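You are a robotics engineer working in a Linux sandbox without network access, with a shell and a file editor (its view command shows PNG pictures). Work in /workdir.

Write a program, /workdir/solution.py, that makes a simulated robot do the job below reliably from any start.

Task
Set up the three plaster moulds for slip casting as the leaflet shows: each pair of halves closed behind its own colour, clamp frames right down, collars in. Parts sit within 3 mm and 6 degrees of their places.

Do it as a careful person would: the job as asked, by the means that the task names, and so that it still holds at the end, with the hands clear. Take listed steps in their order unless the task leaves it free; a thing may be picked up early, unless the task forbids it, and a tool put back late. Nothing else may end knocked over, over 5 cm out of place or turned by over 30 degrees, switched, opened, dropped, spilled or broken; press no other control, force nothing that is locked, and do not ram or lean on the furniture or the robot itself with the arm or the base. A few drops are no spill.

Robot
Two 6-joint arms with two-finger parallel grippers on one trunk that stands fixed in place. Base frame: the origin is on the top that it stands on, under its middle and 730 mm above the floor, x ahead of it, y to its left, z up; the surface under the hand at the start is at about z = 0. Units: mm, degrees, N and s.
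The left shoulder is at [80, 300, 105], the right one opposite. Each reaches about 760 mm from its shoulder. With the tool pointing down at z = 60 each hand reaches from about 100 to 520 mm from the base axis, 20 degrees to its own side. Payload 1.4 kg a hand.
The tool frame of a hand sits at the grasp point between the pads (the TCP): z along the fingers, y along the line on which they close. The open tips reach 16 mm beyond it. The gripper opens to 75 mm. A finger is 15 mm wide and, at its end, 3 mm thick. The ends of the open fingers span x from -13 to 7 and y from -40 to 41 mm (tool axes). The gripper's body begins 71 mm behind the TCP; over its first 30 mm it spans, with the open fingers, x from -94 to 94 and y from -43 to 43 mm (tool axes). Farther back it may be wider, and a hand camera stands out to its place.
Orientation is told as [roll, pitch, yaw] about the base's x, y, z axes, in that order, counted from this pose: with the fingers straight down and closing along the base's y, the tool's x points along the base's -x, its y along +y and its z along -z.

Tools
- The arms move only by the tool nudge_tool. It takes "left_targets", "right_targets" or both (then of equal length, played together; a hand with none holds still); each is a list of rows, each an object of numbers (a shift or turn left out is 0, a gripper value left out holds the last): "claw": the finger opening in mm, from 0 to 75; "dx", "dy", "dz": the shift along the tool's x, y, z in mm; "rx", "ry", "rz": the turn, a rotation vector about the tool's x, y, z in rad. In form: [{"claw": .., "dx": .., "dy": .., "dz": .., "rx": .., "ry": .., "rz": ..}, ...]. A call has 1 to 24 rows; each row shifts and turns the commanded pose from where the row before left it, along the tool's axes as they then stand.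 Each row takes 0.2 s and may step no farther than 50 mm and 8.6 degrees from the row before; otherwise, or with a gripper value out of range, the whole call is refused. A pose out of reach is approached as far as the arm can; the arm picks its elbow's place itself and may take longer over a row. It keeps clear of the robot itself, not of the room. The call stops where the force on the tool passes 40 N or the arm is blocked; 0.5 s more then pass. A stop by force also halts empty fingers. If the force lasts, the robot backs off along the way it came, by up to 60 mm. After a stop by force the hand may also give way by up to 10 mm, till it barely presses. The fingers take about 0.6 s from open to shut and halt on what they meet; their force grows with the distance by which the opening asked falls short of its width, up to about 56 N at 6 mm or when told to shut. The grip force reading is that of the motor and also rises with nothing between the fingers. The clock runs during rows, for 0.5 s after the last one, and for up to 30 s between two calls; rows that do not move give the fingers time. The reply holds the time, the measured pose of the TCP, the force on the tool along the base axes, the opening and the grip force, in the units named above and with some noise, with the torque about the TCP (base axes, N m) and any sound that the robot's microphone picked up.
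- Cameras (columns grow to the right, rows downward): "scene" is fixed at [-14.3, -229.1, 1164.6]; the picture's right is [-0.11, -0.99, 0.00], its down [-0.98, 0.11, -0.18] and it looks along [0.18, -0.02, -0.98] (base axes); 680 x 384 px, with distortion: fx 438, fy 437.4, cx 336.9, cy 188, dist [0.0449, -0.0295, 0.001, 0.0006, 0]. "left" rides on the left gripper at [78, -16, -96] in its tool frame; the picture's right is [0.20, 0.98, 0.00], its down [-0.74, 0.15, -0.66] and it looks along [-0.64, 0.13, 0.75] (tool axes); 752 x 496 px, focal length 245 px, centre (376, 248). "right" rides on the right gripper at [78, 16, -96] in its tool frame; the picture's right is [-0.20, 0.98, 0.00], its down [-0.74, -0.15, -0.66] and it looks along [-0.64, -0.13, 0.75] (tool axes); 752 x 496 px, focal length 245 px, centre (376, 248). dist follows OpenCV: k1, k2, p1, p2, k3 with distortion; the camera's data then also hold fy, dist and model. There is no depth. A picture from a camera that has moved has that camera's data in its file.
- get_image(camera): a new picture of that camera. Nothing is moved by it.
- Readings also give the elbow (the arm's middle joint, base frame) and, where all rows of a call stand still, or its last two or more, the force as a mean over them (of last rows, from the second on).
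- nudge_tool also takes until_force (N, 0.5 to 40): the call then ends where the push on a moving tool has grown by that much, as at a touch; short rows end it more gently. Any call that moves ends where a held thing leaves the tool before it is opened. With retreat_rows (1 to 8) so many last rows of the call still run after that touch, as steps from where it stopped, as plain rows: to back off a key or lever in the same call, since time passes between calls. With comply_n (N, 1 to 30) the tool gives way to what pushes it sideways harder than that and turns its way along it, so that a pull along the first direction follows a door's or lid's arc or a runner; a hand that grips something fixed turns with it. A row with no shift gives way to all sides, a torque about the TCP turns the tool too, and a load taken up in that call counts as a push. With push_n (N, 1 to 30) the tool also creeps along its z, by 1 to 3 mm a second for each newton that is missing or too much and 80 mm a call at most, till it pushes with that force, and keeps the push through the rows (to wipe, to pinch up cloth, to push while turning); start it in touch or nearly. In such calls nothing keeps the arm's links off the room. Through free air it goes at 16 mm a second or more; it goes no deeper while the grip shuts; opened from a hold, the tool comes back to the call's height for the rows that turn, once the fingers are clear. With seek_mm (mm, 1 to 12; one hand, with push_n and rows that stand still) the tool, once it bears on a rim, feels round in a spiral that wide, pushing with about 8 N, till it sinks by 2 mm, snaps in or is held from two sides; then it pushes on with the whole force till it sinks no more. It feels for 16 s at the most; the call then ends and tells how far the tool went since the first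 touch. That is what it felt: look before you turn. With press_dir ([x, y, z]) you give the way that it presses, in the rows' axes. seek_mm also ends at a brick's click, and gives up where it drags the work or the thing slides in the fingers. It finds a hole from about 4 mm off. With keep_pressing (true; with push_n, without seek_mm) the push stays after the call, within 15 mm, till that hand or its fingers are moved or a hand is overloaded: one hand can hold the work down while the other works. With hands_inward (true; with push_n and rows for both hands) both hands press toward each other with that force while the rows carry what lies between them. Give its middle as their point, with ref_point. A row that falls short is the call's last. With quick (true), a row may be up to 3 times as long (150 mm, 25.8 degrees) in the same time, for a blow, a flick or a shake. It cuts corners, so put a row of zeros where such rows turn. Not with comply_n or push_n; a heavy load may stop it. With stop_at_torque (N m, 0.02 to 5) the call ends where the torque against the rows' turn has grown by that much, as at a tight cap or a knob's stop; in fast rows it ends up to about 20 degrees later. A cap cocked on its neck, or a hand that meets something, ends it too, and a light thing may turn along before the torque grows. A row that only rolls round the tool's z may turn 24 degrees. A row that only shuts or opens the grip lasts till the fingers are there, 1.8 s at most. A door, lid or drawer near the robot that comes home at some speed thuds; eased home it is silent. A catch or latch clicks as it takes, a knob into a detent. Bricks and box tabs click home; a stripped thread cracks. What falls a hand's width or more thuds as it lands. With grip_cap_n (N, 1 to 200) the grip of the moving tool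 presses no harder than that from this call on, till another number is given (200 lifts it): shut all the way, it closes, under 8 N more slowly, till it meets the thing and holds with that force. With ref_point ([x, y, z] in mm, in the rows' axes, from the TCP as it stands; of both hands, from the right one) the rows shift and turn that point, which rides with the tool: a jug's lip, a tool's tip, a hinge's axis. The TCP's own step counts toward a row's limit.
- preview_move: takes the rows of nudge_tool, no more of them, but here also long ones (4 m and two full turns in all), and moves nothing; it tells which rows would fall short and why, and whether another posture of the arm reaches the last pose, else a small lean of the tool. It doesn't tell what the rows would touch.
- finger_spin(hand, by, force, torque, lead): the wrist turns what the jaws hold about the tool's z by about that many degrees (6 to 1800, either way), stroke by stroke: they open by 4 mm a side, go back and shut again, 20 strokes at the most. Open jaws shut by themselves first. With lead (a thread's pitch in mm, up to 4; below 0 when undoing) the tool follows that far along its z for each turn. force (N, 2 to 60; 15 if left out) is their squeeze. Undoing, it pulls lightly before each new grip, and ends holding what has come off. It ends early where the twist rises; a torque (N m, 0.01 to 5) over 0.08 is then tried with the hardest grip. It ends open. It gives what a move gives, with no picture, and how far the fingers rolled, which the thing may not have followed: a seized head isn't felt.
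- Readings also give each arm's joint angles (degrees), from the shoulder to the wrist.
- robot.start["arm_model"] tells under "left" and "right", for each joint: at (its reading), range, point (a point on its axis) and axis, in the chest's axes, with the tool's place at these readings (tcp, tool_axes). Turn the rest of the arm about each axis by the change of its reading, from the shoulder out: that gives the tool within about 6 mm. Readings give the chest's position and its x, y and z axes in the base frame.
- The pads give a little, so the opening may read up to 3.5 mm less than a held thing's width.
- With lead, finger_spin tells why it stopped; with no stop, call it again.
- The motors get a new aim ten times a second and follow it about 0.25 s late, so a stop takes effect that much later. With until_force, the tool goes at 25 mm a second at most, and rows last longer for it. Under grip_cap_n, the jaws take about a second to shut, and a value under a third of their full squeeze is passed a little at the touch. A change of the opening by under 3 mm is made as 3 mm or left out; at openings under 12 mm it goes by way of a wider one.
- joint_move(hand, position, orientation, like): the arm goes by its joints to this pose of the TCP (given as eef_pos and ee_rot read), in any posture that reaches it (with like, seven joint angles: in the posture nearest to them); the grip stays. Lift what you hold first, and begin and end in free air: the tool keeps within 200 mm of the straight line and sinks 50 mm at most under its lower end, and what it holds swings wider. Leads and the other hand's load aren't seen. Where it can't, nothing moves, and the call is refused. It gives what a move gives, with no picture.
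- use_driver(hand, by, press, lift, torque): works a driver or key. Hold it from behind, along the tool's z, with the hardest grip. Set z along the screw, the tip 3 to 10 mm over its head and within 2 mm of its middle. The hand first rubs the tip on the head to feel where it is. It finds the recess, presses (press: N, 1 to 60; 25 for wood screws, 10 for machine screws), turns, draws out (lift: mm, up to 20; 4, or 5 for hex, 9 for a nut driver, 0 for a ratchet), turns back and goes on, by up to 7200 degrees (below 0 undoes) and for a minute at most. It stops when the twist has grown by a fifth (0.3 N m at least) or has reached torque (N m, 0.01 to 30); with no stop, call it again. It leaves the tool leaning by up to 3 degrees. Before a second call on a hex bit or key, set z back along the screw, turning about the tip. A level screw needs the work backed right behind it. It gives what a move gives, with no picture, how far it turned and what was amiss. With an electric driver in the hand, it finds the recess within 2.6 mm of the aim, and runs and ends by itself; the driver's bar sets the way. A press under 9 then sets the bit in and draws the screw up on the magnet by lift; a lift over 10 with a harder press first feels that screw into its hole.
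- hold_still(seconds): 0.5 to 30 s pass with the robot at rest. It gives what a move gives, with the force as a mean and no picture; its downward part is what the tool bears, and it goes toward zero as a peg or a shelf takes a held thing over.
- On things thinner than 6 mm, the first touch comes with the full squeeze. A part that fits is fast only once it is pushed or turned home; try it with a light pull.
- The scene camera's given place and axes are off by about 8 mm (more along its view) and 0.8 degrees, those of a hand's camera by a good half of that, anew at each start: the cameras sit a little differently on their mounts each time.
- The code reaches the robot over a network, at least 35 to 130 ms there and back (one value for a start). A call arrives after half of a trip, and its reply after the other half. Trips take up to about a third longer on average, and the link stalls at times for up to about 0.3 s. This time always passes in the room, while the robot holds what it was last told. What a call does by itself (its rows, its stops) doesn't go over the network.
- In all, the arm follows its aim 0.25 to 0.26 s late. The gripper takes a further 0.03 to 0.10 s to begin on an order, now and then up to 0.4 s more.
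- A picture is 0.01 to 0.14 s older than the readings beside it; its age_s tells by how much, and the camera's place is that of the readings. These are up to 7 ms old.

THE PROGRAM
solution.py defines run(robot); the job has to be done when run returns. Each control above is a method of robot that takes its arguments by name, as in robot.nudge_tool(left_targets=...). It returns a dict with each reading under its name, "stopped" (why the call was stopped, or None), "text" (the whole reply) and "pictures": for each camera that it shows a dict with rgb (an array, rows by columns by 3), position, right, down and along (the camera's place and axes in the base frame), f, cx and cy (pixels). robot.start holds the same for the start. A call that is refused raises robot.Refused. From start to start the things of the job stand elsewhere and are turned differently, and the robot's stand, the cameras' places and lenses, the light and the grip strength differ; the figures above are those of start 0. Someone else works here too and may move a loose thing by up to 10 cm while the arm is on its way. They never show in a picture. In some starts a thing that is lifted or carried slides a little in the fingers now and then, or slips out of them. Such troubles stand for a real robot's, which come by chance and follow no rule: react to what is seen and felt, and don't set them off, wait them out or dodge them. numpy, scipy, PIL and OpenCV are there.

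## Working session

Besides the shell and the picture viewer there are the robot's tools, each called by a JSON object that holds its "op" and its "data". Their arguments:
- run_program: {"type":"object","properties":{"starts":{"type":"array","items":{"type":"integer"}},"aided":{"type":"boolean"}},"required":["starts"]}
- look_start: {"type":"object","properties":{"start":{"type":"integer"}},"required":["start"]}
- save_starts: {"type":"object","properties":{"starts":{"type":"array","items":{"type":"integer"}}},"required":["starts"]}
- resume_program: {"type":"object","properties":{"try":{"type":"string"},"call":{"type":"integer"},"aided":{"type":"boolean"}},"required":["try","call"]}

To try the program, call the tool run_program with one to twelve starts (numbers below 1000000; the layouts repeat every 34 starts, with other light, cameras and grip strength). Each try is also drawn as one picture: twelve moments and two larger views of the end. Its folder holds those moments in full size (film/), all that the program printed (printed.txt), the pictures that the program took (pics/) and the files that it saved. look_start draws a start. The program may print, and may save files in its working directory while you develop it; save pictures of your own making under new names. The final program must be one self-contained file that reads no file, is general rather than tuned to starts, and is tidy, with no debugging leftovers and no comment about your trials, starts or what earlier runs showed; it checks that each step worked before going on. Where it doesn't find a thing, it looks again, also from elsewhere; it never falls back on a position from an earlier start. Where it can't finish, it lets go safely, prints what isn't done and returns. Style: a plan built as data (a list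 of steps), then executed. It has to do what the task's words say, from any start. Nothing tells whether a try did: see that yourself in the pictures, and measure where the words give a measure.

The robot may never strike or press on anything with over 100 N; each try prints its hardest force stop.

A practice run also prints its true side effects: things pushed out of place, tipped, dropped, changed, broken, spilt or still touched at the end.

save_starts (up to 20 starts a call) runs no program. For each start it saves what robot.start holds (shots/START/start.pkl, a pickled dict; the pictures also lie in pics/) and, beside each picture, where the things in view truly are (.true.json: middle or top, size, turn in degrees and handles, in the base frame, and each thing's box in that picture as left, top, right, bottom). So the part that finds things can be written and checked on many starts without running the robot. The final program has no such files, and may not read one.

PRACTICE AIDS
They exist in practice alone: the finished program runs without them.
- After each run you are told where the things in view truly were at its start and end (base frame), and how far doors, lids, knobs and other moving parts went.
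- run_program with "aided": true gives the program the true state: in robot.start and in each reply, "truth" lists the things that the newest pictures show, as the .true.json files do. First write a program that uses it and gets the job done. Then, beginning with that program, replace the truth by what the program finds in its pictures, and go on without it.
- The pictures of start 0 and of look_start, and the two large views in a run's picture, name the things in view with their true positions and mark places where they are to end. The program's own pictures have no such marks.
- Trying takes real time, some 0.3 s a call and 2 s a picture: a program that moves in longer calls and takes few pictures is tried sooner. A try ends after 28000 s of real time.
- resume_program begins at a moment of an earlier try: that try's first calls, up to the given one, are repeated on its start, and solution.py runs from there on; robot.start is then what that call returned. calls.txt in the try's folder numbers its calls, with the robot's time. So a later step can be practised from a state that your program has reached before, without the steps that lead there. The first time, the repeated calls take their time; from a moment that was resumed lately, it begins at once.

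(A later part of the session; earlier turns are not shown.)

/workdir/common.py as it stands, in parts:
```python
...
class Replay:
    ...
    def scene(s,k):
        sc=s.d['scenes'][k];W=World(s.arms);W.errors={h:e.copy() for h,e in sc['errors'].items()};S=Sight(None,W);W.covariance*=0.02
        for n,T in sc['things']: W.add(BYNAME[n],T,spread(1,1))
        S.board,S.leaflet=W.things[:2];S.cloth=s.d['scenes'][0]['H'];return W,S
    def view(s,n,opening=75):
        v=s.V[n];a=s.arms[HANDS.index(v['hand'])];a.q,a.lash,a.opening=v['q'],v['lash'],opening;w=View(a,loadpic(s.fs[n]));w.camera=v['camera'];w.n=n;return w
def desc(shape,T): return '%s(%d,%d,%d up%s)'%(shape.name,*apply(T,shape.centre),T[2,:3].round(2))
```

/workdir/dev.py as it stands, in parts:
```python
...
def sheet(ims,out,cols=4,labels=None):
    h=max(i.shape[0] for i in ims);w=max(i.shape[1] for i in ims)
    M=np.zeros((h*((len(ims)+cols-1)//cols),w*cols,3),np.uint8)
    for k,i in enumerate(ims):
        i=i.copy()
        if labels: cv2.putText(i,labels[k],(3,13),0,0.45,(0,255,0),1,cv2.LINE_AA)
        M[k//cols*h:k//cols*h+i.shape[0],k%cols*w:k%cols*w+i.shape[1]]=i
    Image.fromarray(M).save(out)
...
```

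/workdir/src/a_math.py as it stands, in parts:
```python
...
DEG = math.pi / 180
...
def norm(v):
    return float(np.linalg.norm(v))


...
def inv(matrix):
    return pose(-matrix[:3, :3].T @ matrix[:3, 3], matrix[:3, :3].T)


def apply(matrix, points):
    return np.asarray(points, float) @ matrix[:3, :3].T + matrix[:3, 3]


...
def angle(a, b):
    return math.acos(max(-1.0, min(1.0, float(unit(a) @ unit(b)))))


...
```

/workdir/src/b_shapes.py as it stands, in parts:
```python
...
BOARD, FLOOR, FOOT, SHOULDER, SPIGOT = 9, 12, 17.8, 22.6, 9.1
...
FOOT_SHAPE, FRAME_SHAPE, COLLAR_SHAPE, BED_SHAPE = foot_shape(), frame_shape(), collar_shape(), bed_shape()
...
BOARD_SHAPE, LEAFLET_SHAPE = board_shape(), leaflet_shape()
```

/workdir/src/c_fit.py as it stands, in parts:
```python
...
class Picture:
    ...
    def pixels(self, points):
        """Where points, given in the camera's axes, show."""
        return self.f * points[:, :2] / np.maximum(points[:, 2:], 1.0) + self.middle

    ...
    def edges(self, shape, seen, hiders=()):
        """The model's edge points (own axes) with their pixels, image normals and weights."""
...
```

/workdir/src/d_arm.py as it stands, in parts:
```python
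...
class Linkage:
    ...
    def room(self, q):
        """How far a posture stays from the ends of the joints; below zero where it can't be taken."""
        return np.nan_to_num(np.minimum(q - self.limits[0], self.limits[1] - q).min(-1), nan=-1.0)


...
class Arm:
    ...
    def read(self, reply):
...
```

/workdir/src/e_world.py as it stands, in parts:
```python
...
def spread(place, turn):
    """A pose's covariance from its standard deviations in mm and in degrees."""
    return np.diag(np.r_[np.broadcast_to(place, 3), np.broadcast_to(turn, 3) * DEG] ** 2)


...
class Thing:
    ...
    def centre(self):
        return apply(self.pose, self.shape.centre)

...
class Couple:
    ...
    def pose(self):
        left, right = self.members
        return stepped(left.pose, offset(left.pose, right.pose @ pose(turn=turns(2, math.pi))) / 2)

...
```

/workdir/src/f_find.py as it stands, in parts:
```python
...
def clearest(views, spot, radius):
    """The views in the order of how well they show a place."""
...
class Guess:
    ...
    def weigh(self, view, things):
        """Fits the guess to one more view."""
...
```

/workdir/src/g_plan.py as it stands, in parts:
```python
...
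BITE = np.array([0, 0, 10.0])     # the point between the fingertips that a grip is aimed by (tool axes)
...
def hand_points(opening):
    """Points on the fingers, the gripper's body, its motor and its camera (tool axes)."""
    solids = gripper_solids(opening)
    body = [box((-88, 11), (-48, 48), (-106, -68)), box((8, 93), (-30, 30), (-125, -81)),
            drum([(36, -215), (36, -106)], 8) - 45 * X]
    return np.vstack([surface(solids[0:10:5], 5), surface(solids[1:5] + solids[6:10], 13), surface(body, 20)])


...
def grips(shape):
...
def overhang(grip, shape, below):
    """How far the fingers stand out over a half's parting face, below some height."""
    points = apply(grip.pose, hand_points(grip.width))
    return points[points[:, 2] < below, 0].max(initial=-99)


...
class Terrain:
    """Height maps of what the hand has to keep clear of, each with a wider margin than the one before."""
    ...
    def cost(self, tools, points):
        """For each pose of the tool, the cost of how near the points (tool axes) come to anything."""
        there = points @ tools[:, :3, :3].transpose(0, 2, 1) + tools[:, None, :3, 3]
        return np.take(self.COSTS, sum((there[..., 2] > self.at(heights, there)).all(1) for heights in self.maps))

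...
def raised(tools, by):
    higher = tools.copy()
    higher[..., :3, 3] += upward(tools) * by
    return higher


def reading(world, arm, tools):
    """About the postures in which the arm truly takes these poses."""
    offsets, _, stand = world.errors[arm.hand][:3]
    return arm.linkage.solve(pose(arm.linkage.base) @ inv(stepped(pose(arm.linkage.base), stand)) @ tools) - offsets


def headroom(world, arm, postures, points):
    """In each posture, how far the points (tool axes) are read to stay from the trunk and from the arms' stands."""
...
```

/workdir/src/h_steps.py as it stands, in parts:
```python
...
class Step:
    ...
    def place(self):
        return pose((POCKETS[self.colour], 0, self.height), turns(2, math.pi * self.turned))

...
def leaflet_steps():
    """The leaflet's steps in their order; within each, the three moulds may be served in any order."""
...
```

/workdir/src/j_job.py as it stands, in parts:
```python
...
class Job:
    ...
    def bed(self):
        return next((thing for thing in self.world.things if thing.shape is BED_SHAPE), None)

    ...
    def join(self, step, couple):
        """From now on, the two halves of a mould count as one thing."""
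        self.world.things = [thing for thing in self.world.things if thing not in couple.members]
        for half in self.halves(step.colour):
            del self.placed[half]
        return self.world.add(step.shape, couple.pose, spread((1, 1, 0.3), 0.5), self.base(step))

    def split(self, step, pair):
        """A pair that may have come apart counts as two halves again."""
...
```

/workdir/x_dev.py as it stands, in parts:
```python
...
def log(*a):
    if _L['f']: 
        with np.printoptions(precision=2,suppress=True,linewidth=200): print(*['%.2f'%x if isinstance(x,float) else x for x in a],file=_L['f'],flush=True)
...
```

```bash
cd /workdir && export OMP_NUM_THREADS=1 OPENBLAS_NUM_THREADS=1; python - <<'EOF'
exec(open('common.py').read())
np.set_printoptions(precision=1,suppress=True,linewidth=200)
R=Replay('020_start136');W,S=R.scene(-1);t=min(W.things[2:],key=lambda t:norm(t.centre[:2]-(260,139)));bed=[b for b in W.things if b.shape is BED_SHAPE][0]
st=leaflet_steps()[2][1];print(st,{h:(e[0]/DEG) for h,e in W.errors.items()})
G=grips(t.shape);top=70;a=W.arms[1]
mould=[p for p in W.things[2:] if p is not bed and norm((p.centre-(bed.pose@st.place)[:3,3])[:2])<30];ter=Terrain(S,[t,*mould])
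for g,gr in enumerate(G):
    lean=angle(gr.pose[:3,2],-Z)/DEG
    if lean<51 and gr.width>45:
        T=bed.pose@st.place@pose((-st.gap,0,0))@gr.pose;q=reading(W,a,T[None])[0];qh=reading(W,a,raised(T,30+t.shape.radius/2)[None])[0]
        if a.linkage.room(q)>-5*DEG: print(g,gr.width,gr.cost,'bite',apply(gr.pose,BITE),'z',gr.pose[:3,2].round(2),'x',gr.pose[0,0].round(),q/DEG,'room %.0f %.0f'%(a.linkage.room(q)/DEG,a.linkage.room(qh)/DEG),'over %.1f'%overhang(gr,t.shape,top-SHOULDER+1),'near',ter.cost(T[None],hand_points(gr.opening)),'head',headroom(W,a,q[None],hand_points(70)[::3]))
EOF
```

```text
right half of the blue mould {'left': array([ 0.2,  0.6, -0.4,  0.7,  0.1,  5.1]), 'right': array([ 0.3,  0.8, -0.2, -1.2, -0.1,  1.1])}
38 56 0 bite [-14.    0.   39.4] z [ 0.8  0.  -0.6] x 1.0 [127.    9.9 132.1  81.6  32.5 -30.2] room 6 -7 over -4.6 near [inf] head [57.]
39 56 0.2 bite [-19.    0.   39.4] z [ 0.8  0.  -0.6] x 1.0 [127.9  10.8 131.2  82.   31.9 -29.5] room 6 -7 over -9.6 near [inf] head [58.1]
40 56 0.1 bite [-17.    0.   38.4] z [ 0.8  0.  -0.6] x 1.0 [127.5  10.6 131.7  81.6  32.1 -29.8] room 6 -7 over -7.6 near [inf] head [57.]
41 50 0.6 bite [-13.5   0.   60. ] z [ 0.8  0.  -0.6] x 1.0 [127.1   7.  129.9  86.8  32.5 -30.2] room 1 -12 over -94.0 near [inf] head [66.]
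45 56 0 bite [-14.    0.   39.4] z [ 0.6  0.  -0.8] x 1.0 [124.1   0.2 133.1  79.2  28.8 -37.9] room 9 -5 over -4.5 near [inf] head [61.3]
46 56 0.2 bite [-19.    0.   39.4] z [ 0.6  0.  -0.8] x 1.0 [125.1   1.1 132.2  79.6  28.3 -36.9] room 8 -5 over -9.5 near [inf] head [59.6]
47 56 0.1 bite [-17.    0.   38.4] z [ 0.6  0.  -0.8] x 1.0 [124.7   0.9 132.7  79.2  28.5 -37.3] room 9 -5 over -7.5 near [inf] head [59.4]
48 56 0 bite [-14.    0.   39.4] z [ 0.5  0.  -0.9] x -1.0 [ 98.1 -24.3 132.9  82.7  30.3 110.6] room 5 -7 over -4.1 near [0.] head [56.4]
49 56 0.2 bite [-19.    0.   39.4] z [ 0.5  0.  -0.9] x -1.0 [ 99.8 -23.5 132.6  83.3  30.  112.6] room 5 -7 over -9.1 near [0.] head [54.7]
50 50 2.0 bite [-13.5   0.   60. ] z [ 0.5  0.  -0.9] x -1.0 [ 98.2 -24.6 128.4  87.6  30.3 110.7] room 0 -11 over -99.0 near [0.] head [71.3]
51 56 0 bite [-14.    0.   39.4] z [ 0.5  0.  -0.9] x 1.0 [119.9  -8.9 133.8  77.3  24.2 -45.9] room 11 -2 over -4.6 near [3.] head [60.4]
52 56 0.2 bite [-19.    0.   39.4] z [ 0.5  0.  -0.9] x 1.0 [121.   -7.9 133.1  77.5  23.7 -44.7] room 11 -3 over -9.6 near [3.] head [58.8]
53 50 2.0 bite [-13.5   0.   60. ] z [ 0.5  0.  -0.9] x 1.0 [120.  -10.5 130.2  82.5  24.1 -45.8] room 5 -7 over -99.0 near [0.] head [72.3]
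54 56 0 bite [-14.    0.   39.4] z [ 0.3  0.  -0.9] x -1.0 [ 86.5 -28.8 133.5  78.2  21.9  96.5] room 10 -2 over -2.9 near [0.] head [55.3]
55 56 0.2 bite [-19.    0.   39.4] z [ 0.3  0.  -0.9] x -1.0 [ 88.4 -28.4 133.3  78.7  21.8  98.6] room 9 -2 over -7.9 near [0.] head [53.7]
56 56 0 bite [-14.    0.   39.4] z [ 0.3  0.  -0.9] x 1.0 [114.  -17.  134.2  75.7  18.3 -54.5] room 12 -1 over -5.0 near [0.6] head [59.6]
57 56 0.2 bite [-19.    0.   39.4] z [ 0.3  0.  -0.9] x 1.0 [115.3 -16.1 133.7  75.8  18.  -53.1] room 12 -1 over -10.0 near [0.6] head [58.]
58 56 0 bite [-14.    0.   39.4] z [ 0.2  0.  -1. ] x -1.0 [ 74.  -30.2 133.8  75.3  11.9  83.3] room 13 1 over -2.1 near [0.] head [54.9]
59 56 0.2 bite [-19.    0.   39.4] z [ 0.2  0.  -1. ] x -1.0 [ 75.9 -30.2 133.8  75.7  12.   85.3] room 12 1 over -7.1 near [0.] head [53.5]
60 56 0 bite [-14.    0.   39.4] z [ 0.2  0.  -1. ] x 1.0 [106.  -23.6 134.4  74.7  11.  -64. ] room 13 1 over -5.7 near [0.] head [58.9]
61 56 0.2 bite [-19.    0.   39.4] z [ 0.2  0.  -1. ] x 1.0 [107.6 -22.9 134.1  74.6  10.8 -62.4] room 13 1 over -10.7 near [0.] head [57.5]
62 56 0 bite [-14.    0.   39.4] z [ 0.  0. -1.] x -1.0 [ 62.  -28.4 133.8  74.1   1.8  71.5] room 14 2 over 4.0 near [0.] head [55.4]
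63 56 0.2 bite [-19.    0.   39.4] z [ 0.  0. -1.] x -1.0 [ 63.9 -28.8 134.   74.3   1.8  73.3] room 14 2 over -1.0 near [0.] head [54.2]
64 50 2.0 bite [-12.5   0.   60. ] z [ 0.  0. -1.] x -1.0 [ 61.7 -28.4 129.1  78.8   1.8  71.2] room 9 -2 over -99.0 near [0.] head [71.2]
65 56 0 bite [-14.    0.   39.4] z [ 0.  0. -1.] x 1.0 [ 95.9 -28.2 134.3  74.5   2.1 -74.6] room 14 2 over -6.6 near [0.] head [58.6]
66 56 0.2 bite [-19.    0.   39.4] z [ 0.  0. -1.] x 1.0 [ 97.7 -27.8 134.2  74.3   2.1 -72.8] room 14 2 over -11.6 near [0.] head [57.3]
67 50 2.0 bite [-12.5   0.   60. ] z [ 0.  0. -1.] x 1.0 [ 95.6 -28.4 129.7  79.2   2.1 -74.9] room 9 -3 over -99.0 near [0.] head [73.3]
68 56 0 bite [-14.    0.   39.4] z [-0.2  0.  -1. ] x -1.0 [ 51.8 -23.9 133.5  74.3  -7.3  61. ] room 14 1 over 8.0 near [0.] head [56.6]
69 56 0.2 bite [-19.    0.   39.4] z [-0.2  0.  -1. ] x -1.0 [ 53.4 -24.5 133.9  74.4  -7.4  62.6] room 14 1 over 3.0 near [0.] head [55.5]
70 56 0 bite [-14.    0.   39.4] z [-0.2  0.  -1. ] x 1.0 [ 84.  -30.1 133.9  75.6  -7.9 -86.5] room 12 1 over -5.1 near [0.] head [58.7]
71 56 0.2 bite [-19.    0.   39.4] z [-0.2  0.  -1. ] x 1.0 [ 86.  -30.1 134.   75.2  -7.9 -84.5] room 13 1 over -10.1 near [0.] head [57.4]
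72 56 0 bite [-14.    0.   39.4] z [-0.3  0.  -0.9] x -1.0 [ 43.8 -17.4 132.9  75.5 -14.8  51.8] room 13 -0 over 17.9 near [0.] head [58.1]
73 56 0.2 bite [-19.    0.   39.4] z [-0.3  0.  -0.9] x -1.0 [ 45.1 -18.2 133.4  75.4 -15.   53.1] room 13 -0 over 12.9 near [0.] head [56.6]
74 56 0 bite [-14.    0.   39.4] z [-0.3  0.  -0.9] x 1.0 [ 71.5 -28.8 133.2  78.3 -17.9 -99.5] room 10 -2 over -3.4 near [0.] head [59.1]
75 56 0.2 bite [-19.    0.   39.4] z [-0.3  0.  -0.9] x 1.0 [ 73.5 -29.2 133.4  77.8 -17.9 -97.4] room 10 -2 over -8.4 near [0.] head [57.]
76 56 0 bite [-14.    0.   39.4] z [-0.5  0.  -0.9] x -1.0 [ 37.7  -9.5 132.   77.2 -20.8  43.5] room 11 -2 over 34.9 near [0.6] head [59.]
77 56 0.2 bite [-19.    0.   39.4] z [-0.5  0.  -0.9] x -1.0 [ 38.9 -10.4 132.8  77.  -21.2  44.6] room 11 -2 over 29.9 near [0.6] head [57.7]
78 50 2.0 bite [-11.5   0.   60. ] z [-0.5  0.  -0.9] x -1.0 [ 37.3 -10.6 128.1  82.5 -20.7  43. ] room 6 -7 over -99.0 near [0.] head [75.7]
79 56 0 bite [-14.    0.   39.4] z [-0.5  0.  -0.9] x 1.0 [  59.8  -24.5  132.2   82.5  -26.4 -113.1] room 5 -7 over -0.7 near [0.] head [57.7]
80 56 0.2 bite [-19.    0.   39.4] z [-0.5  0.  -0.9] x 1.0 [  61.6  -25.1  132.6   81.9  -26.7 -111.2] room 6 -6 over -5.7 near [0.] head [55.6]
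81 50 2.0 bite [-11.5   0.   60. ] z [-0.5  0.  -0.9] x 1.0 [  59.2  -24.5  127.5   87.5  -26.3 -113.9] room 0 -11 over -99.0 near [0.] head [75.6]
82 56 0 bite [-14.    0.   39.4] z [-0.6  0.  -0.8] x -1.0 [ 33.4  -0.7 131.   79.4 -25.6  35.8] room 9 -5 over 110.2 near [inf] head [60.3]
83 56 0.2 bite [-19.    0.   39.4] z [-0.6  0.  -0.8] x -1.0 [ 34.3  -1.6 131.9  79.  -26.   36.8] room 9 -4 over 105.2 near [inf] head [59.]
84 56 0.1 bite [-11.    0.   38.4] z [-0.6  0.  -0.8] x -1.0 [ 32.8  -0.  130.6  79.4 -25.3  35.3] room 9 -5 over 117.3 near [inf] head [60.4]
88 56 0 bite [-14.    0.   39.4] z [-0.8  0.  -0.6] x -1.0 [ 30.3   8.7 129.8  82.  -29.3  28.6] room 6 -7 over 131.4 near [inf] head [60.9]
89 56 0.2 bite [-19.    0.   39.4] z [-0.8  0.  -0.6] x -1.0 [ 31.2   7.9 130.8  81.5 -29.9  29.4] room 7 -7 over 126.4 near [inf] head [59.1]
90 56 0.1 bite [-11.    0.   38.4] z [-0.8  0.  -0.6] x -1.0 [ 29.8   9.3 129.4  82.  -29.   28.2] room 6 -7 over 134.4 near [inf] head [61.3]
91 50 0.6 bite [-11.5   0.   60. ] z [-0.8  0.  -0.6] x -1.0 [ 30.    6.3 127.1  87.2 -29.1  28.3] room 1 -12 over 116.6 near [inf] head [78.8]
```

```bash
cd /workdir && export OMP_NUM_THREADS=1 OPENBLAS_NUM_THREADS=1; cat tr.py; cat t_ins.py; python t_ins.py 020 | tail -25 | cut -c1-200; ls runs/020_start150/
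```

```text
# tr.py run n1,n2..: true places of things on the bed (bed axes) as last seen up to view n
import sys,glob,pickle,numpy as np
r=glob.glob(f'/workdir/runs/{sys.argv[1]}*')[0];T=pickle.load(open(r+'/log.pkl','rb'))['truth']
for n in map(int,sys.argv[2].split(',')):
    n=min(n,max(T));bed=next(t for k in range(n,-1,-1) for t in T.get(k,[]) if t['name']=='casting bed')
    a=np.radians(bed['yaw']);R=np.array([[np.cos(a),np.sin(a),0],[-np.sin(a),np.cos(a),0],[0,0,1]])
    out=[]
    for t in T[n]:
        p=R@(np.array(t['centre'])-bed['centre'])-[0,3,0]
        if t['name']!='casting bed' and 'board' not in t['name'] and (len(sys.argv)>3 or abs(p[0])<190 and abs(p[1])<70):
            k=int(np.clip(round(p[0]/105),-1,1));per=180 if 'half' in t['name'] else 90
            out.append((k,p[2],'%s%s(%.1f %.1f z%d y%d t%d)'%('rbg'[k+1],':'+t['name'].replace('mould ','').replace(' half','').split()[-1],p[0]-105*k,p[1],t['centre'][2],(t['yaw']-bed['yaw']+per/2)%per-per/2,t.get('tilt',0))))
    print(n,'bed',bed['centre'],bed['yaw'],bed['tilt'],' '.join(o[2] for o in sorted(out)))
# t_ins.py RUNprefix: believed minus true place of the load against its pair, before each first dip
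import sys,re
exec(open('common.py').read())
for r in sorted(glob.glob(f'runs/{sys.argv[1]}*')):
    d=pickle.load(open(r+'/log.pkl','rb'));V={v['n']:v for v in d['views']};n=None;what=None;out=[]
    for l in open(r+'/log.txt'):
        if l.startswith('look'): n=int(l.split()[1])
        if l.startswith('== DO'): what=l.split()[2:6];k=0
        if l.startswith('dip') and what[0] in('frame','collar') and V[n]['load']:
            v=V[n];name,L=v['load'][0];sh=BYNAME[name];cam=v['camera']
            pf=[f for f in v['fits'] if f[0]==what[3]+' pair'];k+=1
            if not pf: continue
            P=cam@pf[0][4];Lw=cam@L;bel=apply(Lw,sh.centre)-apply(P,BYNAME[pf[0][0]].centre)
            T=d['truth'].get(n,[]);hs=[np.array(t['centre']) for t in T if 'half' in t['name'] and norm(np.array(t['centre'])[:2]-P[:2,3])<40]
            ls=[t for t in T if mk(t['name']) is sh and norm(np.array(t['centre'])-apply(Lw,sh.centre))<25]
            if len(hs)!=2 or not ls: continue
            tru=np.array(ls[0]['centre'])-np.mean(hs,0);ray=unit(apply(Lw,sh.centre)-cam[:3,3]);h=unit(ray*(1,1,0));s=np.cross(Z,h);e=bel-tru
            out.append('%s%s%d n%d true(%.1f %.1f) err(far %.1f side %.1f up %.1f) ray %.1f gap %.1f'%(what[0][0],what[3][0],k,n,tru@h,tru@s,e@h,e@s,e[2],e@ray,norm(hs[0]-hs[1])-25))
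    print(r[5:]);print('\n'.join('   '+o for o in out))
   fb1 n236 true(-0.5 -0.0) err(far 0.2 side 0.9 up -0.5) ray 0.4 gap 1.2
   fg1 n252 true(0.0 0.0) err(far -0.7 side -0.2 up -0.6) ray -0.4 gap -0.7
   fr1 n266 true(-0.5 -0.5) err(far 0.6 side 0.6 up -0.5) ray 0.8 gap 0.2
   cb1 n282 true(0.3 0.6) err(far -0.7 side -0.3 up 0.2) ray -0.7 gap 0.2
   cg1 n292 true(-0.5 -0.2) err(far 0.5 side -0.2 up -0.6) ray 0.8 gap 0.3
   cr1 n305 true(-1.4 -0.8) err(far 0.1 side 0.6 up -0.8) ray 0.6 gap 0.2
020_start162

020_start163
   fr1 n175 true(-0.6 0.4) err(far 0.2 side -0.1 up 0.2) ray -0.0 gap 0.0
   fb1 n191 true(-0.6 0.9) err(far 1.0 side 0.6 up 0.1) ray 0.8 gap 0.1
   fg1 n216 true(1.2 0.8) err(far -0.8 side -0.3 up 0.1) ray -0.6 gap 1.0
   cr1 n232 true(-0.9 -0.4) err(far 1.2 side 0.0 up -1.3) ray 1.8 gap 1.0
   cg1 n247 true(1.6 -0.0) err(far -1.1 side 0.2 up 0.0) ray -0.8 gap 0.0
   cb1 n264 true(-0.3 -1.8) err(far 0.2 side 0.7 up -0.9) ray 0.8 gap 1.0
   fr1 n313 true(-1.6 0.7) err(far 0.4 side -0.4 up 0.2) ray 0.1 gap 0.0
   cr1 n326 true(-0.3 -0.6) err(far 0.3 side 0.7 up -0.2) ray 0.3 gap 0.0
020_start164
   fg1 n326 true(-1.0 -2.0) err(far 0.8 side -0.5 up -0.7) ray 1.1 gap 1.3
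   fr1 n340 true(-1.2 1.7) err(far 0.1 side -0.2 up 0.1) ray 0.0 gap -0.5
   fb1 n358 true(-2.5 2.2) err(far -0.8 side -0.5 up 0.3) ray -0.9 gap -0.4
   cg1 n376 true(-0.1 -2.5) err(far 0.5 side 0.3 up -0.5) ray 0.7 gap 0.3
   cr1 n387 true(-0.1 -3.0) err(far 0.3 side 0.3 up -1.7) ray 1.4 gap 1.7
   cr1 n399 true(-2.0 -2.5) err(far 1.6 side 1.3 up -2.8) ray 3.1 gap 0.7
   cb1 n417 true(-1.4 -3.3) err(far -0.5 side 1.5 up 0.5) ray -0.7 gap 0.6
calls.txt
film
film.png
log.pkl
log.txt
pics
printed.txt
solution.py
```

```bash
cd /workdir && export OMP_NUM_THREADS=1 OPENBLAS_NUM_THREADS=1; python - <<'EOF'
import pickle
T=pickle.load(open('runs/020_start150/log.pkl','rb'))['truth'];n=max(T)
for t in T[n][:4]: print(t)
EOF
cat > t_end.py <<'EOF'
# t_end.py RUNprefix: true final offsets from the nominal places (bed axes; bed fitted to the feet's and the bed's own truth)
import sys,glob,pickle,numpy as np
for r in sorted(glob.glob(f'/workdir/runs/{sys.argv[1]}*')):
    d=pickle.load(open(r+'/log.pkl','rb'));T=d['truth'];last={}
    if not T or 'set up' not in open(r+'/printed.txt').read(): continue
    bed=next(t for k in sorted(T,reverse=True) for t in T[k] if t['name']=='casting bed')
    a=np.radians(bed['yaw']);R=np.array([[np.cos(a),np.sin(a),0],[-np.sin(a),np.cos(a),0],[0,0,1]])
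    for n in sorted(T)[-14:]:
        for t in T[n]:
            p=R@(np.array(t['centre'])-bed['centre'])-[0,3,0];k=int(np.clip(round(p[0]/105),-1,1))
            if t['name']!='casting bed' and 'board' not in t['name'] and abs(p[0])<150 and abs(p[1])<20:
                nm=t['name'].split()[-1];nm=nm if nm!='half' else 'LR'[int(p[0]-105*k>0)];last[k,nm]=p-[105*k+12.5*{'L':-1,'R':1}.get(nm,0),0,0]
    if len(last)<15: print(r[-12:],'only',len(last))
    s=(last[1,'foot'][2]-last[-1,'foot'][2])/210 if (1,'foot') in last and (-1,'foot') in last else 0;s*=abs(s)>.02
    yaw=np.mean([last[1,'foot'][1]-last[-1,'foot'][1]])/210 if (1,'foot') in last and (-1,'foot') in last else 0;yaw=np.clip(yaw,-.0087,.0087)
    out=[]
    for (k,nm),p in sorted(last.items()):
        e=np.array([p[0]+s*p[2],p[1]-105*k*yaw]);out.append((np.hypot(*e),'%s%s(%.1f %.1f)'%('rbg'[k+1],nm,*e)))
    print(r[-12:],'tilt %.1f'%np.degrees(s),' '.join('%s=%.1f'%(o[1],o[0]) for o in sorted(out)[::-1][:5]))
EOF
python t_end.py 020; python t_end.py 018
```

```text
{'name': 'casting bed', 'centre': [191.0, -122.0, 18.0], 'size': [320.0, 90.0, 18.0], 'yaw': 172.0, 'tilt': 3, 'foot_top_z': [0.0, 36.0]}
{'name': 'mould foot', 'centre': [86.0, -110.0, 26.0], 'size': [56.0, 56.0, 23.0], 'yaw': -8.0, 'tilt': 3, 'foot_top_z': [13.0, 39.0]}
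{'name': 'short mould half', 'centre': [303.0, -143.0, 67.0], 'size': [31.0, 56.0, 46.0], 'yaw': -8.0, 'tilt': 3, 'foot_top_z': [43.0, 91.0]}
{'name': 'short mould half', 'centre': [277.0, -139.0, 66.0], 'size': [31.0, 56.0, 46.0], 'yaw': 172.0, 'tilt': 3, 'foot_top_z': [42.0, 90.0]}
020_start137 tilt -0.0 bcollar(-2.4 -1.2)=2.7 gL(-2.5 -0.7)=2.6 rcollar(-2.3 -0.1)=2.3 gframe(-2.2 -0.1)=2.2 gcollar(-2.2 -0.1)=2.2
020_start140 tilt -0.0 gR(1.1 1.9)=2.2 gframe(-0.6 1.6)=1.7 gcollar(0.4 1.5)=1.6 rframe(-0.3 1.5)=1.6 rcollar(-0.3 1.5)=1.6
020_start141 tilt 0.0 bR(-0.5 2.2)=2.3 rcollar(-1.2 -1.8)=2.2 gcollar(0.2 2.0)=2.0 bframe(-1.3 1.3)=1.8 bfoot(-1.3 1.3)=1.8
020_start149 tilt -0.0 rcollar(-0.5 3.0)=3.1 rR(0.0 2.2)=2.2 gcollar(-0.9 1.7)=1.9 rL(-0.9 1.6)=1.8 bR(-0.2 1.6)=1.6
020_start150 tilt -3.0 bcollar(1.3 2.9)=3.2 rR(2.5 1.4)=2.8 rcollar(2.5 0.9)=2.6 rL(1.1 1.8)=2.1 rframe(1.3 1.6)=2.0
020_start158 tilt 0.0 rcollar(0.3 -1.6)=1.6 gframe(1.2 -0.6)=1.3 gR(0.7 -1.0)=1.3 bfoot(-0.5 1.1)=1.2 gL(0.5 -1.0)=1.1
020_start163 tilt -0.0 bcollar(-1.9 -0.9)=2.1 gcollar(0.1 -1.5)=1.5 bL(-1.4 -0.5)=1.5 bframe(-0.9 -1.0)=1.3 gL(0.6 -1.1)=1.3
020_start164 tilt -3.0 rR(2.9 -0.2)=2.9 rcollar(2.7 -0.3)=2.7 bcollar(2.3 1.5)=2.7 bframe(2.3 1.3)=2.6 rframe(2.5 0.5)=2.6
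/018_start36 tilt 0.0 rcollar(-1.5 -1.8)=2.4 rL(-1.0 -1.6)=1.9 gL(-0.8 -1.6)=1.8 bcollar(1.2 -1.1)=1.6 rframe(-1.4 -0.9)=1.6
/018_start39 tilt 0.0 gframe(-0.5 -1.9)=1.9 bR(1.3 0.9)=1.6 rL(-0.7 -1.0)=1.2 bframe(0.6 1.0)=1.1 rframe(-0.1 -1.0)=1.0
/018_start57 tilt 0.0 bcollar(-1.0 10.0)=10.1 gcollar(-1.5 8.9)=9.1 bframe(-1.7 7.9)=8.1 bL(-3.0 5.7)=6.4 gframe(-1.0 6.0)=6.1
```

```bash
cd /workdir && for s in 137 149 150 164 163; do echo "## $s"; grep -E "== (SEEN|RESULT (foot|closed|frame|collar)|UNDO|TROUBLE)" runs/020_start$s/log.txt | sed -e 's/ of the//; s/ mould//; s/== //' | cut -c1-150 ; done | head -120
```

```text
## 137
RESULT foot blue [0.6 -0.1 -0.9 0.2 -0.1 -0.1] []
RESULT foot red [-0.7 -0.5 -0.7 -0.0 -0.1 0.2] []
RESULT foot green [1.1 0.4 -0.4 0.2 -0.2 -0.1] []
SEEN foot red [-0.9 -0.5 -0.7 0.1 0.1 0.4] [0.94, 0.84]
SEEN left half red [-4.5 -0.4 -0.1 -0.0 0.1 -7.9] [0.9, 0.92]
UNDO left half red
TROUBLE the green half is not where it was
SEEN foot green [0.9 0.2 -0.2 0.1 -0.2 -0.0] [0.73, 0.79]
SEEN left half green [-6.9 -1.4 0.2 0.0 -0.1 0.0] [0.92, 0.81]
UNDO left half green
SEEN right half green [0.4 0.0 0.1 0.2 -0.1 -0.2] [0.93, 0.85]
RESULT closed pair red [-0.1 1.0 0.3 0.8 -0.0 0.1] []
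RESULT closed pair blue [-0.5 1.1 0.6 0.4 -0.1 -0.6] []
RESULT closed pair green [0.3 -1.2 1.6 0.4 0.1 -0.1] []
RESULT frame red [-0.5 0.8 0.8 -0.1 -0.5 -0.4] ['[-0.1 1.4 -0.1 0.5 -0.2 -0.2]']
RESULT frame blue [0.4 0.8 0.7 1.2 -0.0 -0.4] ['[0.0 1.0 0.5 0.3 -0.1 -0.3]']
RESULT frame green [-0.1 -1.5 0.1 0.1 1.5 -0.5] ['[-0.3 -0.7 0.8 0.2 -0.6 -0.3]']
RESULT collar blue [-1.1 0.6 0.6 0.3 -0.1 -0.0] ['[-0.1 0.7 0.5 0.4 -0.3 -0.3]', '[-0.2 0.6 0.4 0.2 -0.7 -0.2]']
RESULT collar red [-1.2 0.6 0.7 0.2 -0.0 -0.0] ['[-0.5 1.0 0.1 0.5 -0.3 -0.3]', '[-1.3 1.0 0.4 0.2 -0.7 -0.3]']
RESULT collar green [-1.8 -0.9 1.0 0.2 -0.1 0.0] ['[-1.9 -0.1 1.2 0.3 -0.8 0.3]', '[0.1 -0.8 1.2 0.2 -1.1 0.2]']
SEEN foot red [-0.9 -0.4 -0.6 0.4 0.2 0.4] [0.71]
SEEN closed pair red [0.2 0.7 1.4 -0.4 -0.5 -0.3] [0.79, 0.81]
SEEN frame red [-0.7 1.1 0.9 -0.8 -1.0 -0.4] [0.75, 0.83]
SEEN collar red [-1.4 0.6 1.3 -0.5 -0.4 0.0] [0.9, 0.95]
SEEN foot blue [0.5 -0.3 -0.4 0.3 -0.1 -0.1] [0.74]
SEEN closed pair blue [-1.4 -0.2 0.7 0.7 0.1 -0.4] [0.81, 0.77]
SEEN frame blue [-1.2 -0.6 1.2 0.3 -0.2 -0.5] [0.77, 0.75]
SEEN collar blue [-1.9 -0.8 1.3 0.6 0.1 -0.0] [0.89, 0.92]
SEEN foot green [0.5 0.5 0.2 0.3 -0.4 -0.0] [0.73]
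SEEN closed pair green [-0.4 -1.0 2.0 0.6 -0.9 0.6] [0.73, 0.73]
SEEN frame green [1.3 -1.8 1.1 1.0 -1.5 0.4] [0.8, 0.71]
SEEN collar green [-0.2 -1.9 1.8 0.4 -0.3 0.0] [0.92, 0.94]
## 149
RESULT foot red [-0.9 0.9 -0.7 0.3 -0.2 0.1] []
RESULT foot blue [1.0 -0.9 -0.7 0.2 -0.2 -0.0] []
RESULT foot green [0.3 -0.9 -0.9 0.2 -0.1 -0.4] []
RESULT closed pair blue [-0.7 0.3 0.4 0.3 -0.2 0.1] []
RESULT closed pair red [0.0 0.8 0.9 0.5 0.1 -0.1] []
RESULT closed pair green [-0.1 0.2 0.7 0.5 -0.2 0.0] []
RESULT frame red [-0.7 2.0 0.8 1.4 0.1 -0.2] ['[-0.4 2.3 0.5 0.8 -0.2 -0.3]']
RESULT frame blue [-0.8 1.2 0.6 1.2 0.0 -0.6] ['[-0.5 0.8 0.2 0.6 0.1 -0.4]']
TROUBLE the frame is not where it was
RESULT frame green [-0.3 -0.7 0.4 1.6 -0.1 -0.5] ['[-0.1 0.1 0.5 0.5 -0.2 -0.6]']
RESULT collar red [-0.0 2.3 1.1 0.4 0.2 -0.0] ['[-0.0 1.8 0.5 0.7 -0.1 0.2]', '[-0.6 0.9 0.7 0.2 -0.6 0.4]']
RESULT collar blue [-0.9 0.3 0.6 0.5 0.0 -0.0] ['[0.4 0.7 0.2 0.6 -0.2 -0.2]', '[-0.4 0.9 0.5 0.6 -0.1 -0.4]']
RESULT collar green [-0.4 -1.0 1.1 0.6 -0.0 -0.0] ['[-0.4 -0.2 0.7 0.4 -0.6 -0.6]', '[0.8 -1.1 0.1 -0.5 -1.1 -0.2]']
SEEN foot red [-0.4 -0.0 0.1 0.5 0.3 -0.1] [0.88]
SEEN closed pair red [0.2 1.6 0.7 0.8 -0.3 0.4] [0.74, 0.6]
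SEEN frame red [-0.6 0.7 0.6 0.4 -0.9 0.5] [0.79, 0.88]
SEEN collar red [-0.6 2.0 1.3 0.3 -0.2 0.0] [0.88, 0.86]
SEEN foot blue [0.4 -0.4 -0.4 0.3 -0.1 0.3] []
SEEN closed pair blue [-0.3 0.0 0.4 0.7 0.2 -0.4] [0.81, 0.67]
SEEN frame blue [-0.8 0.1 0.7 0.5 -0.3 -0.6] [0.89, 0.81]
SEEN collar blue [-1.7 -0.4 0.6 0.6 0.2 -0.0] [0.76, 0.91]
SEEN foot green [0.9 -0.2 0.8 0.5 -0.1 -0.1] []
SEEN closed pair green [-1.1 -0.3 2.1 0.4 -1.0 -0.9] [0.74, 0.74]
SEEN frame green [-0.3 -1.3 1.3 -0.1 -1.1 -0.5] [0.92, 0.87]
SEEN collar green [-1.6 -1.1 1.5 -0.0 -0.4 -0.0] [0.94, 0.91]
## 150
RESULT foot red [-0.3 0.6 -1.0 0.2 -0.0 0.0] []
RESULT foot blue [0.3 0.7 -1.0 0.2 -0.5 -0.2] []
RESULT foot green [-0.7 1.5 -1.4 -0.1 -0.1 -0.0] []
RESULT closed pair green [-0.6 -1.4 1.5 -0.3 0.1 -0.3] []
RESULT closed pair red [0.5 0.7 0.3 0.4 0.4 -0.0] []
RESULT closed pair blue [0.4 1.3 -0.4 0.8 -0.0 0.6] []
RESULT frame green [-0.9 0.9 0.7 0.4 0.2 -0.6] ['[-0.8 1.4 0.7 0.1 0.1 -0.5]']
RESULT frame red [2.2 0.9 -3.0 1.5 -0.1 0.5] ['[1.6 1.7 0.4 0.2 -0.0 0.3]']
RESULT frame blue [0.9 0.9 0.5 0.7 0.1 0.5] ['[1.0 1.1 0.0 0.2 -0.1 0.5]']
TROUBLE the collar is not where it was
RESULT collar green [-0.1 1.2 1.0 -0.0 -0.1 -0.0] ['[-0.6 1.3 0.6 0.0 0.2 -0.7]', '[-0.3 0.9 0.5 0.2 0.5 -0.7]']
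RESULT collar blue [1.3 1.5 0.9 0.0 -0.1 0.0] ['[1.4 0.7 0.1 0.1 -0.1 0.3]', '[1.0 0.6 1.1 -0.3 -0.4 0.4]']
RESULT collar red [2.9 -0.1 0.8 -0.2 -0.0 -0.0] ['[2.5 0.8 0.6 0.2 0.1 0.1]', '[2.2 0.9 0.6 -0.5 -0.3 0.4]']
SEEN foot red [-0.6 0.1 -0.8 0.1 0.4 -0.0] []
SEEN closed pair red [2.2 1.1 0.6 0.3 -0.2 0.1] [0.65, 0.78]
SEEN frame red [1.9 1.4 -0.4 0.0 -0.7 0.3] [0.76, 0.79]
SEEN collar red [2.7 0.2 0.7 -0.1 -0.2 -0.0] [0.84, 0.91]
SEEN foot blue [0.3 0.8 -1.1 0.1 -0.0 0.0] []
SEEN closed pair blue [1.7 0.5 0.5 -0.1 -0.4 0.4] [0.65, 0.84]
SEEN frame blue [1.1 0.6 0.5 -0.5 -1.3 0.5] [0.67, 0.82]
SEEN collar blue [1.4 1.6 1.1 0.1 -0.3 0.0] [0.92, 0.91]
SEEN foot green [0.1 0.9 -0.1 0.3 0.4 0.1] [0.91]
SEEN closed pair green [-0.6 0.4 0.9 0.0 0.2 -0.4] [0.81, 0.72]
SEEN frame green [-0.4 0.3 0.9 0.2 0.9 -0.5] [0.88, 0.92]
SEEN collar green [-0.3 0.3 0.8 0.1 0.3 0.0] [0.95, 0.9]
## 164
RESULT foot green [0.9 0.6 -1.1 -1.3 -0.1 0.5] []
RESULT foot red [-0.8 1.0 -1.3 -1.1 -0.0 -0.2] []
RESULT foot blue [0.9 -0.1 -0.7 0.1 -0.1 0.1] []
RESULT closed pair green [0.5 -1.9 1.3 -1.2 -0.8 0.3] []
TROUBLE the red pair does not come down in its place
UNDO closed pair red
SEEN foot red [-0.7 0.1 -0.4 0.2 0.5 -0.7] [0.89, 0.84]
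SEEN left half red [-17.8 98.9 -31.7 -1.6 -2.2 130.6] [0.77, 0.79]
UNDO left half red
SEEN right half red [-18.0 98.3 -31.7 -1.2 -2.1 131.6] [0.82, 0.83]
RESULT closed pair blue [0.8 -1.4 -0.3 -1.0 0.1 0.2] []
RESULT closed pair red [0.9 0.4 0.5 -0.3 0.1 -1.8] []
RESULT frame green [1.5 0.8 -2.4 -0.9 -0.1 0.5] ['[0.5 0.1 0.4 0.1 -0.3 0.6]']
RESULT frame red [1.9 -0.0 1.3 -0.8 -0.6 -1.4] ['[1.7 1.7 0.5 0.4 -0.2 -1.4]']
RESULT frame blue [1.4 0.3 0.0 1.2 0.4 -0.7] ['[1.7 0.7 0.0 0.5 0.0 -0.3]']
RESULT collar green [1.1 -0.1 0.4 0.0 -0.5 0.0] ['[0.9 -0.2 0.6 0.2 -0.3 0.8]', '[1.4 -0.5 0.8 0.3 0.3 0.8]']
RESULT collar red [4.3 1.8 0.0 0.0 -0.2 -0.0] ['[3.5 1.3 1.0 0.4 0.0 -2.0]', '[3.0 0.4 1.0 0.0 -0.1 -1.8]']
SEEN foot red [-0.8 0.3 -0.5 0.3 0.6 -0.6] [0.79]
SEEN closed pair red [2.3 0.7 0.6 -0.1 0.2 -1.6] [0.67, 0.68]
SEEN frame red [2.2 0.3 -0.3 -0.6 -0.5 -1.5] [0.86, 0.74]
SEEN collar red [3.5 1.4 0.1 0.1 -0.3 -0.0] [0.79, 0.95]
UNDO collar red
RESULT collar red [3.0 -0.8 0.2 -0.1 -0.1 -0.0] ['[2.7 -1.0 2.9 -0.2 0.1 -1.5]', '[2.8 -0.3 0.4 -1.3 -0.6 -1.8]']
SEEN foot red [-1.0 0.2 -0.5 0.3 0.6 -0.6] [0.77]
SEEN closed pair red [1.8 -1.1 2.7 -0.1 0.5 -1.1] [0.7, 0.77]
SEEN frame red [1.9 -0.3 -0.2 -1.0 -0.2 -1.2] [0.84, 0.73]
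SEEN collar red [2.2 -1.1 0.2 0.2 -0.0 -0.0] [0.83, 0.92]
RESULT collar blue [1.5 -0.3 0.7 -0.0 -0.1 -0.0] ['[2.0 -0.4 0.0 0.2 -0.1 -0.4]', '[1.8 0.3 0.8 0.1 -0.1 -0.5]']
SEEN foot red [-1.0 0.2 -0.5 0.3 0.6 -0.6] [0.75]
SEEN closed pair red [2.4 -1.1 1.7 0.1 0.8 -1.5] [0.69, 0.75]
SEEN frame red [2.4 -0.6 0.3 -0.6 -0.8 -1.3] [0.81, 0.71]
SEEN collar red [2.3 -1.3 0.2 0.5 -0.1 -0.0] [0.82, 0.95]
SEEN foot blue [0.6 -0.6 -1.3 0.2 -0.2 -0.3] []
SEEN closed pair blue [2.3 0.2 0.5 0.5 -0.3 -0.3] [0.79, 0.87]
```

```bash
cd /workdir && cat sg.sh; ./sg.sh 020_start149 "DO frame of the red" 1 90 30 | cut -c1-150 | grep -v "^load" | tail -42; echo; ./sg.sh 020_start164 "DO collar of the red" 1 90 30 | cut -c1-150 | tail -32
```

```text
#!/bin/bash
# sg.sh run pattern k [maxlines] [skip]: the placement ending with the k-th line matching pattern
f=$(ls -d /workdir/runs/$1*)/log.txt
e=$(grep -n "== .*$2" $f | sed -n "$3p" | cut -d: -f1)
s=$(head -$e $f | grep -n "^travel" | tail -1 | cut -d: -f1)
sed -n "$s,${e}p" $f | awk '/^steer/{sub(/^steer/,"S");st=$0;next} /^dip/{st=$0;next} /drive/{match($0,/F \[[^]]*\]/);F=substr($0,RSTART,RLENGTH); if($0~/stopped|reach/)F=F" STOP"; next} /^look/{print $2,st,F,ld,$3;st="";ld="";next} /^load/{ld="L"$2;next} /^confirm|^travel/{next} {print "   "$0}' | sed -e 's/  */ /g' -e 's/\[ /[/g' -e 's/0\. /0 /g' -e 's/-0\.0\b/0/g' -e 's/\b0\.0\b/0/g' | cut -c1-130 | tail -n +${5:-1} | head -${4:-40}
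```

```bash
cd /workdir && ./sg.sh 020_start149 "RESULT frame of the red" 1 40; echo; ./sg.sh 020_start164 "RESULT collar of the red" 1 40; echo;  ./sg.sh 020_start150 "RESULT collar of the red" 1 40; echo;  ./sg.sh 020_start150 "RESULT frame of the red" 1 40
```

```text
234 F [3 4 2] L0.78 bed:88
235 S [1.5 -2.9 -12.6 1.0 0 0.1] [-0.62 -1.72 5.72 -4.77 -0.79 -0.43] F [3 4 2] L0.80 bed:83
236 S [0.7 -1.1 0 0 0.2 -0.2] [0 0 0 0.12 0.4 0.06] F [0 1 0] L0.80 bed:84
237 S [-0.2 1.0 0 0.6 0.5 0.1] [0 0 0 -0.13 -0.24 0.02] F [1 2 1] L0.80 bed:84
238 S [-0.9 1.5 0 0.6 0.6 0.2] [0 0 0 -0.13 -0.51 0.03] F [3 4 1] L0.80 bed:81
239 S [-0.4 -1.4 0 -0.3 0.3 -0.1] [0 0 0 0.32 0.15 -0.01] F [2 2 1] L0.80 bed:84
 aligned [0.7 0.4 0 0.1 0.1 0]
240 dip 9.90 F [0 1 0] L0.81 bed:83
 sinking 0 [0.5 1.1 -16.6 0.8 -0.5 0]
241 S [0.5 1.0 -8.0 0.8 -0.5 0] [0 1.09 0 -0.36 -0.12 0 ] F [-1 0 0] L0.85 bed:86
 sinking 0 [0.2 1.3 -6.1 1.5 -1.3 -0.1]
242 S [0.2 1.4 -8.0 1.5 -1.3 -0.1] [0.15 -1.95 5.21 -5.24 0.19 0.24] F [3 4 1] L0.72 bed:81
 sinking 0 [-0.2 0.5 -1.6 -0.1 0 -0.2]
243 S [-0.2 0.6 -4.1 -0.1 0 -0.2] [0 0.57 0 -0.16 -0.12 0.26] F [2 1 8] L0.73 bed:80
 sinking 1 [-0.2 0.6 -1.5 -0.2 0.1 -0.2]
244 F [-3 -3 -2] frame:85
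 == RESULT frame of the red mould [-0.7 2.0 0.8 1.4 0.1 -0.2] ['[-0.4 2.3 0.5 0.8 -0.2 -0.3]']

385 F [2 -2 1] L0.84 bed:86
386 S [-1.2 2.4 -13.0 -0.8 -0.4 0.1] [0.32 -1.43 4.45 -3.84 0.29 0.15] F [2 -2 1] L0.82 bed:86
387 S [0.7 0.5 0 -0.1 0.4 0] [0 0 0 -0.02 -0.25 -0.01] F [2 -2 0] L0.83 bed:87
 aligned [0.2 0 0 0 0.4 -0.1]
388 dip 9.20 F [-1 1 0] L0.85 bed:86
 sinking 0 [0.5 -0.6 -2.0 -1.1 -0.4 -0.2]
389 S [0.7 -0.6 -4.5 -1.1 -0.4 -0.2] [0 0.94 0 -0.22 0.03 0.23] F [-1 0 2] L0.88 bed:86
 sinking 0 [0.7 0 -0.9 -1.7 1.5 -0.3]
390 F [1 0 -2] colla:84
 == RESULT collar of the red mould [4.3 1.8 0 0 -0.2 0] ['[3.5 1.3 1.0 0.4 0 -2.0]', '[3.0 0.4 1.0 0 -0.1 -1.8]']

360 F [4 -4 1] L0.81 bed:93
361 S [0.5 -0.8 -9.6 -1.4 0.2 0] [0.38 -1.7 5.42 -4.83 1. -0.09] F [2 -5 1] L0.79 bed:84
 aligned [0 0 0 -0.4 0.4 -0.1]
362 dip 8.20 F [-1 1 2] L0.78 bed:82
 sinking 0 [-0.1 -1.4 -0.9 -0.9 0.1 0.2]
363 F [-3 3 -1] colla:81
 == RESULT collar of the red mould [2.9 -0.1 0.8 -0.2 0 0] ['[2.5 0.8 0.6 0.2 0.1 0.1]', '[2.2 0.9 0.6 -0.5 -0.3 0.4]']

305 F [2 0 1] L0.80 bed:86
306 S [0.1 1.0 -15.4 -0.2 0 0.8] [0.27 0.34 3.16 -3.26 0.07 -0.55] F [0 0 2] L0.81 bed:87
307 S [0.7 -0.8 0 0 0.2 0] [0 0 0 0 0.31 -0.09] F [0 0 1] L0.80 bed:87
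 aligned [0.3 -0.1 0 0.3 0.5 -0.2]
308 dip 7.60 F [0 1 0] L0.76 bed:87
 sinking 0 [1.5 0.2 -17.7 1.2 -0.3 -0.3]
309 S [1.1 0.1 -8.0 1.2 -0.3 -0.3] [-0.63 -0.55 2.37 -2.73 -0.83 -0.24] F [2 1 0] L0.77 bed:86
 sinking 0 [0.9 -0.7 -10.2 0.6 0.2 -0.2]
310 S [0.8 -0.7 -8.0 0.6 0.2 -0.2] [0 1.78 0 -0.25 0.34 0.17] F [-1 0 2] L0.87 bed:85
 sinking 0 [0.2 0.9 -0.8 1.6 -1.0 -0.2]
311 F [0 0 -1] frame:83
 == RESULT frame of the red mould [2.2 0.9 -3.0 1.5 -0.1 0.5] ['[1.6 1.7 0.4 0.2 0 0.3]']
```

```bash
cd /workdir && export OMP_NUM_THREADS=1 OPENBLAS_NUM_THREADS=1; python - <<'EOF'
exec(open('common.py').read())
R=Replay('020_start156');W,S=R.scene(5);t=W.things[-1];print(desc(t.shape,t.pose),S.leaflet.pose[:3,3],S.board.pose[:3,3])
views=[R.view(n) for n in range(60,72)];W.things.remove(t)
g=Guess(t.shape,t.pose,spread(3,2),0)
cl=clearest(views,t.centre,35)[:5]
for v in cl: g.weigh(v,W.things)
print([v.n for v in cl],g.scores,g.score)
ims=[]
for v in cl[:3]:
    im=v.rgb.copy()
    for s,T,c in ((t.shape,g.pose,(255,0,255)),(LEAFLET_SHAPE,S.leaflet.pose,(0,255,255))):
        for q in v.edges(s,inv(v.camera)@T,[])[1]: cv2.circle(im,tuple(np.round(q).astype(int).tolist()),0,c,-1)
    c=v.pixels(apply(inv(v.camera),[t.centre]))[0].astype(int)
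    ims.append(np.ascontiguousarray(np.array(Image.fromarray(im).crop((*(c-110),*(c+110))).resize((460,460),Image.BICUBIC))[::-1,::-1]))
sheet(ims,'v/a.png',3,[str(v.n) for v in cl[:3]])
EOF
grep -n "LEAFLET_SHAPE" src/b_shapes.py -A3 | head -20
```

```text
blue half(523,218,38 up[0.21 0.98 0.04]) [528.36 -67.46   0.49] [330.15 -23.47  -0.12]
[71] [np.float64(0.9635094754961806)] 0.6423396503307871
232:BOARD_SHAPE, LEAFLET_SHAPE = board_shape(), leaflet_shape()
```

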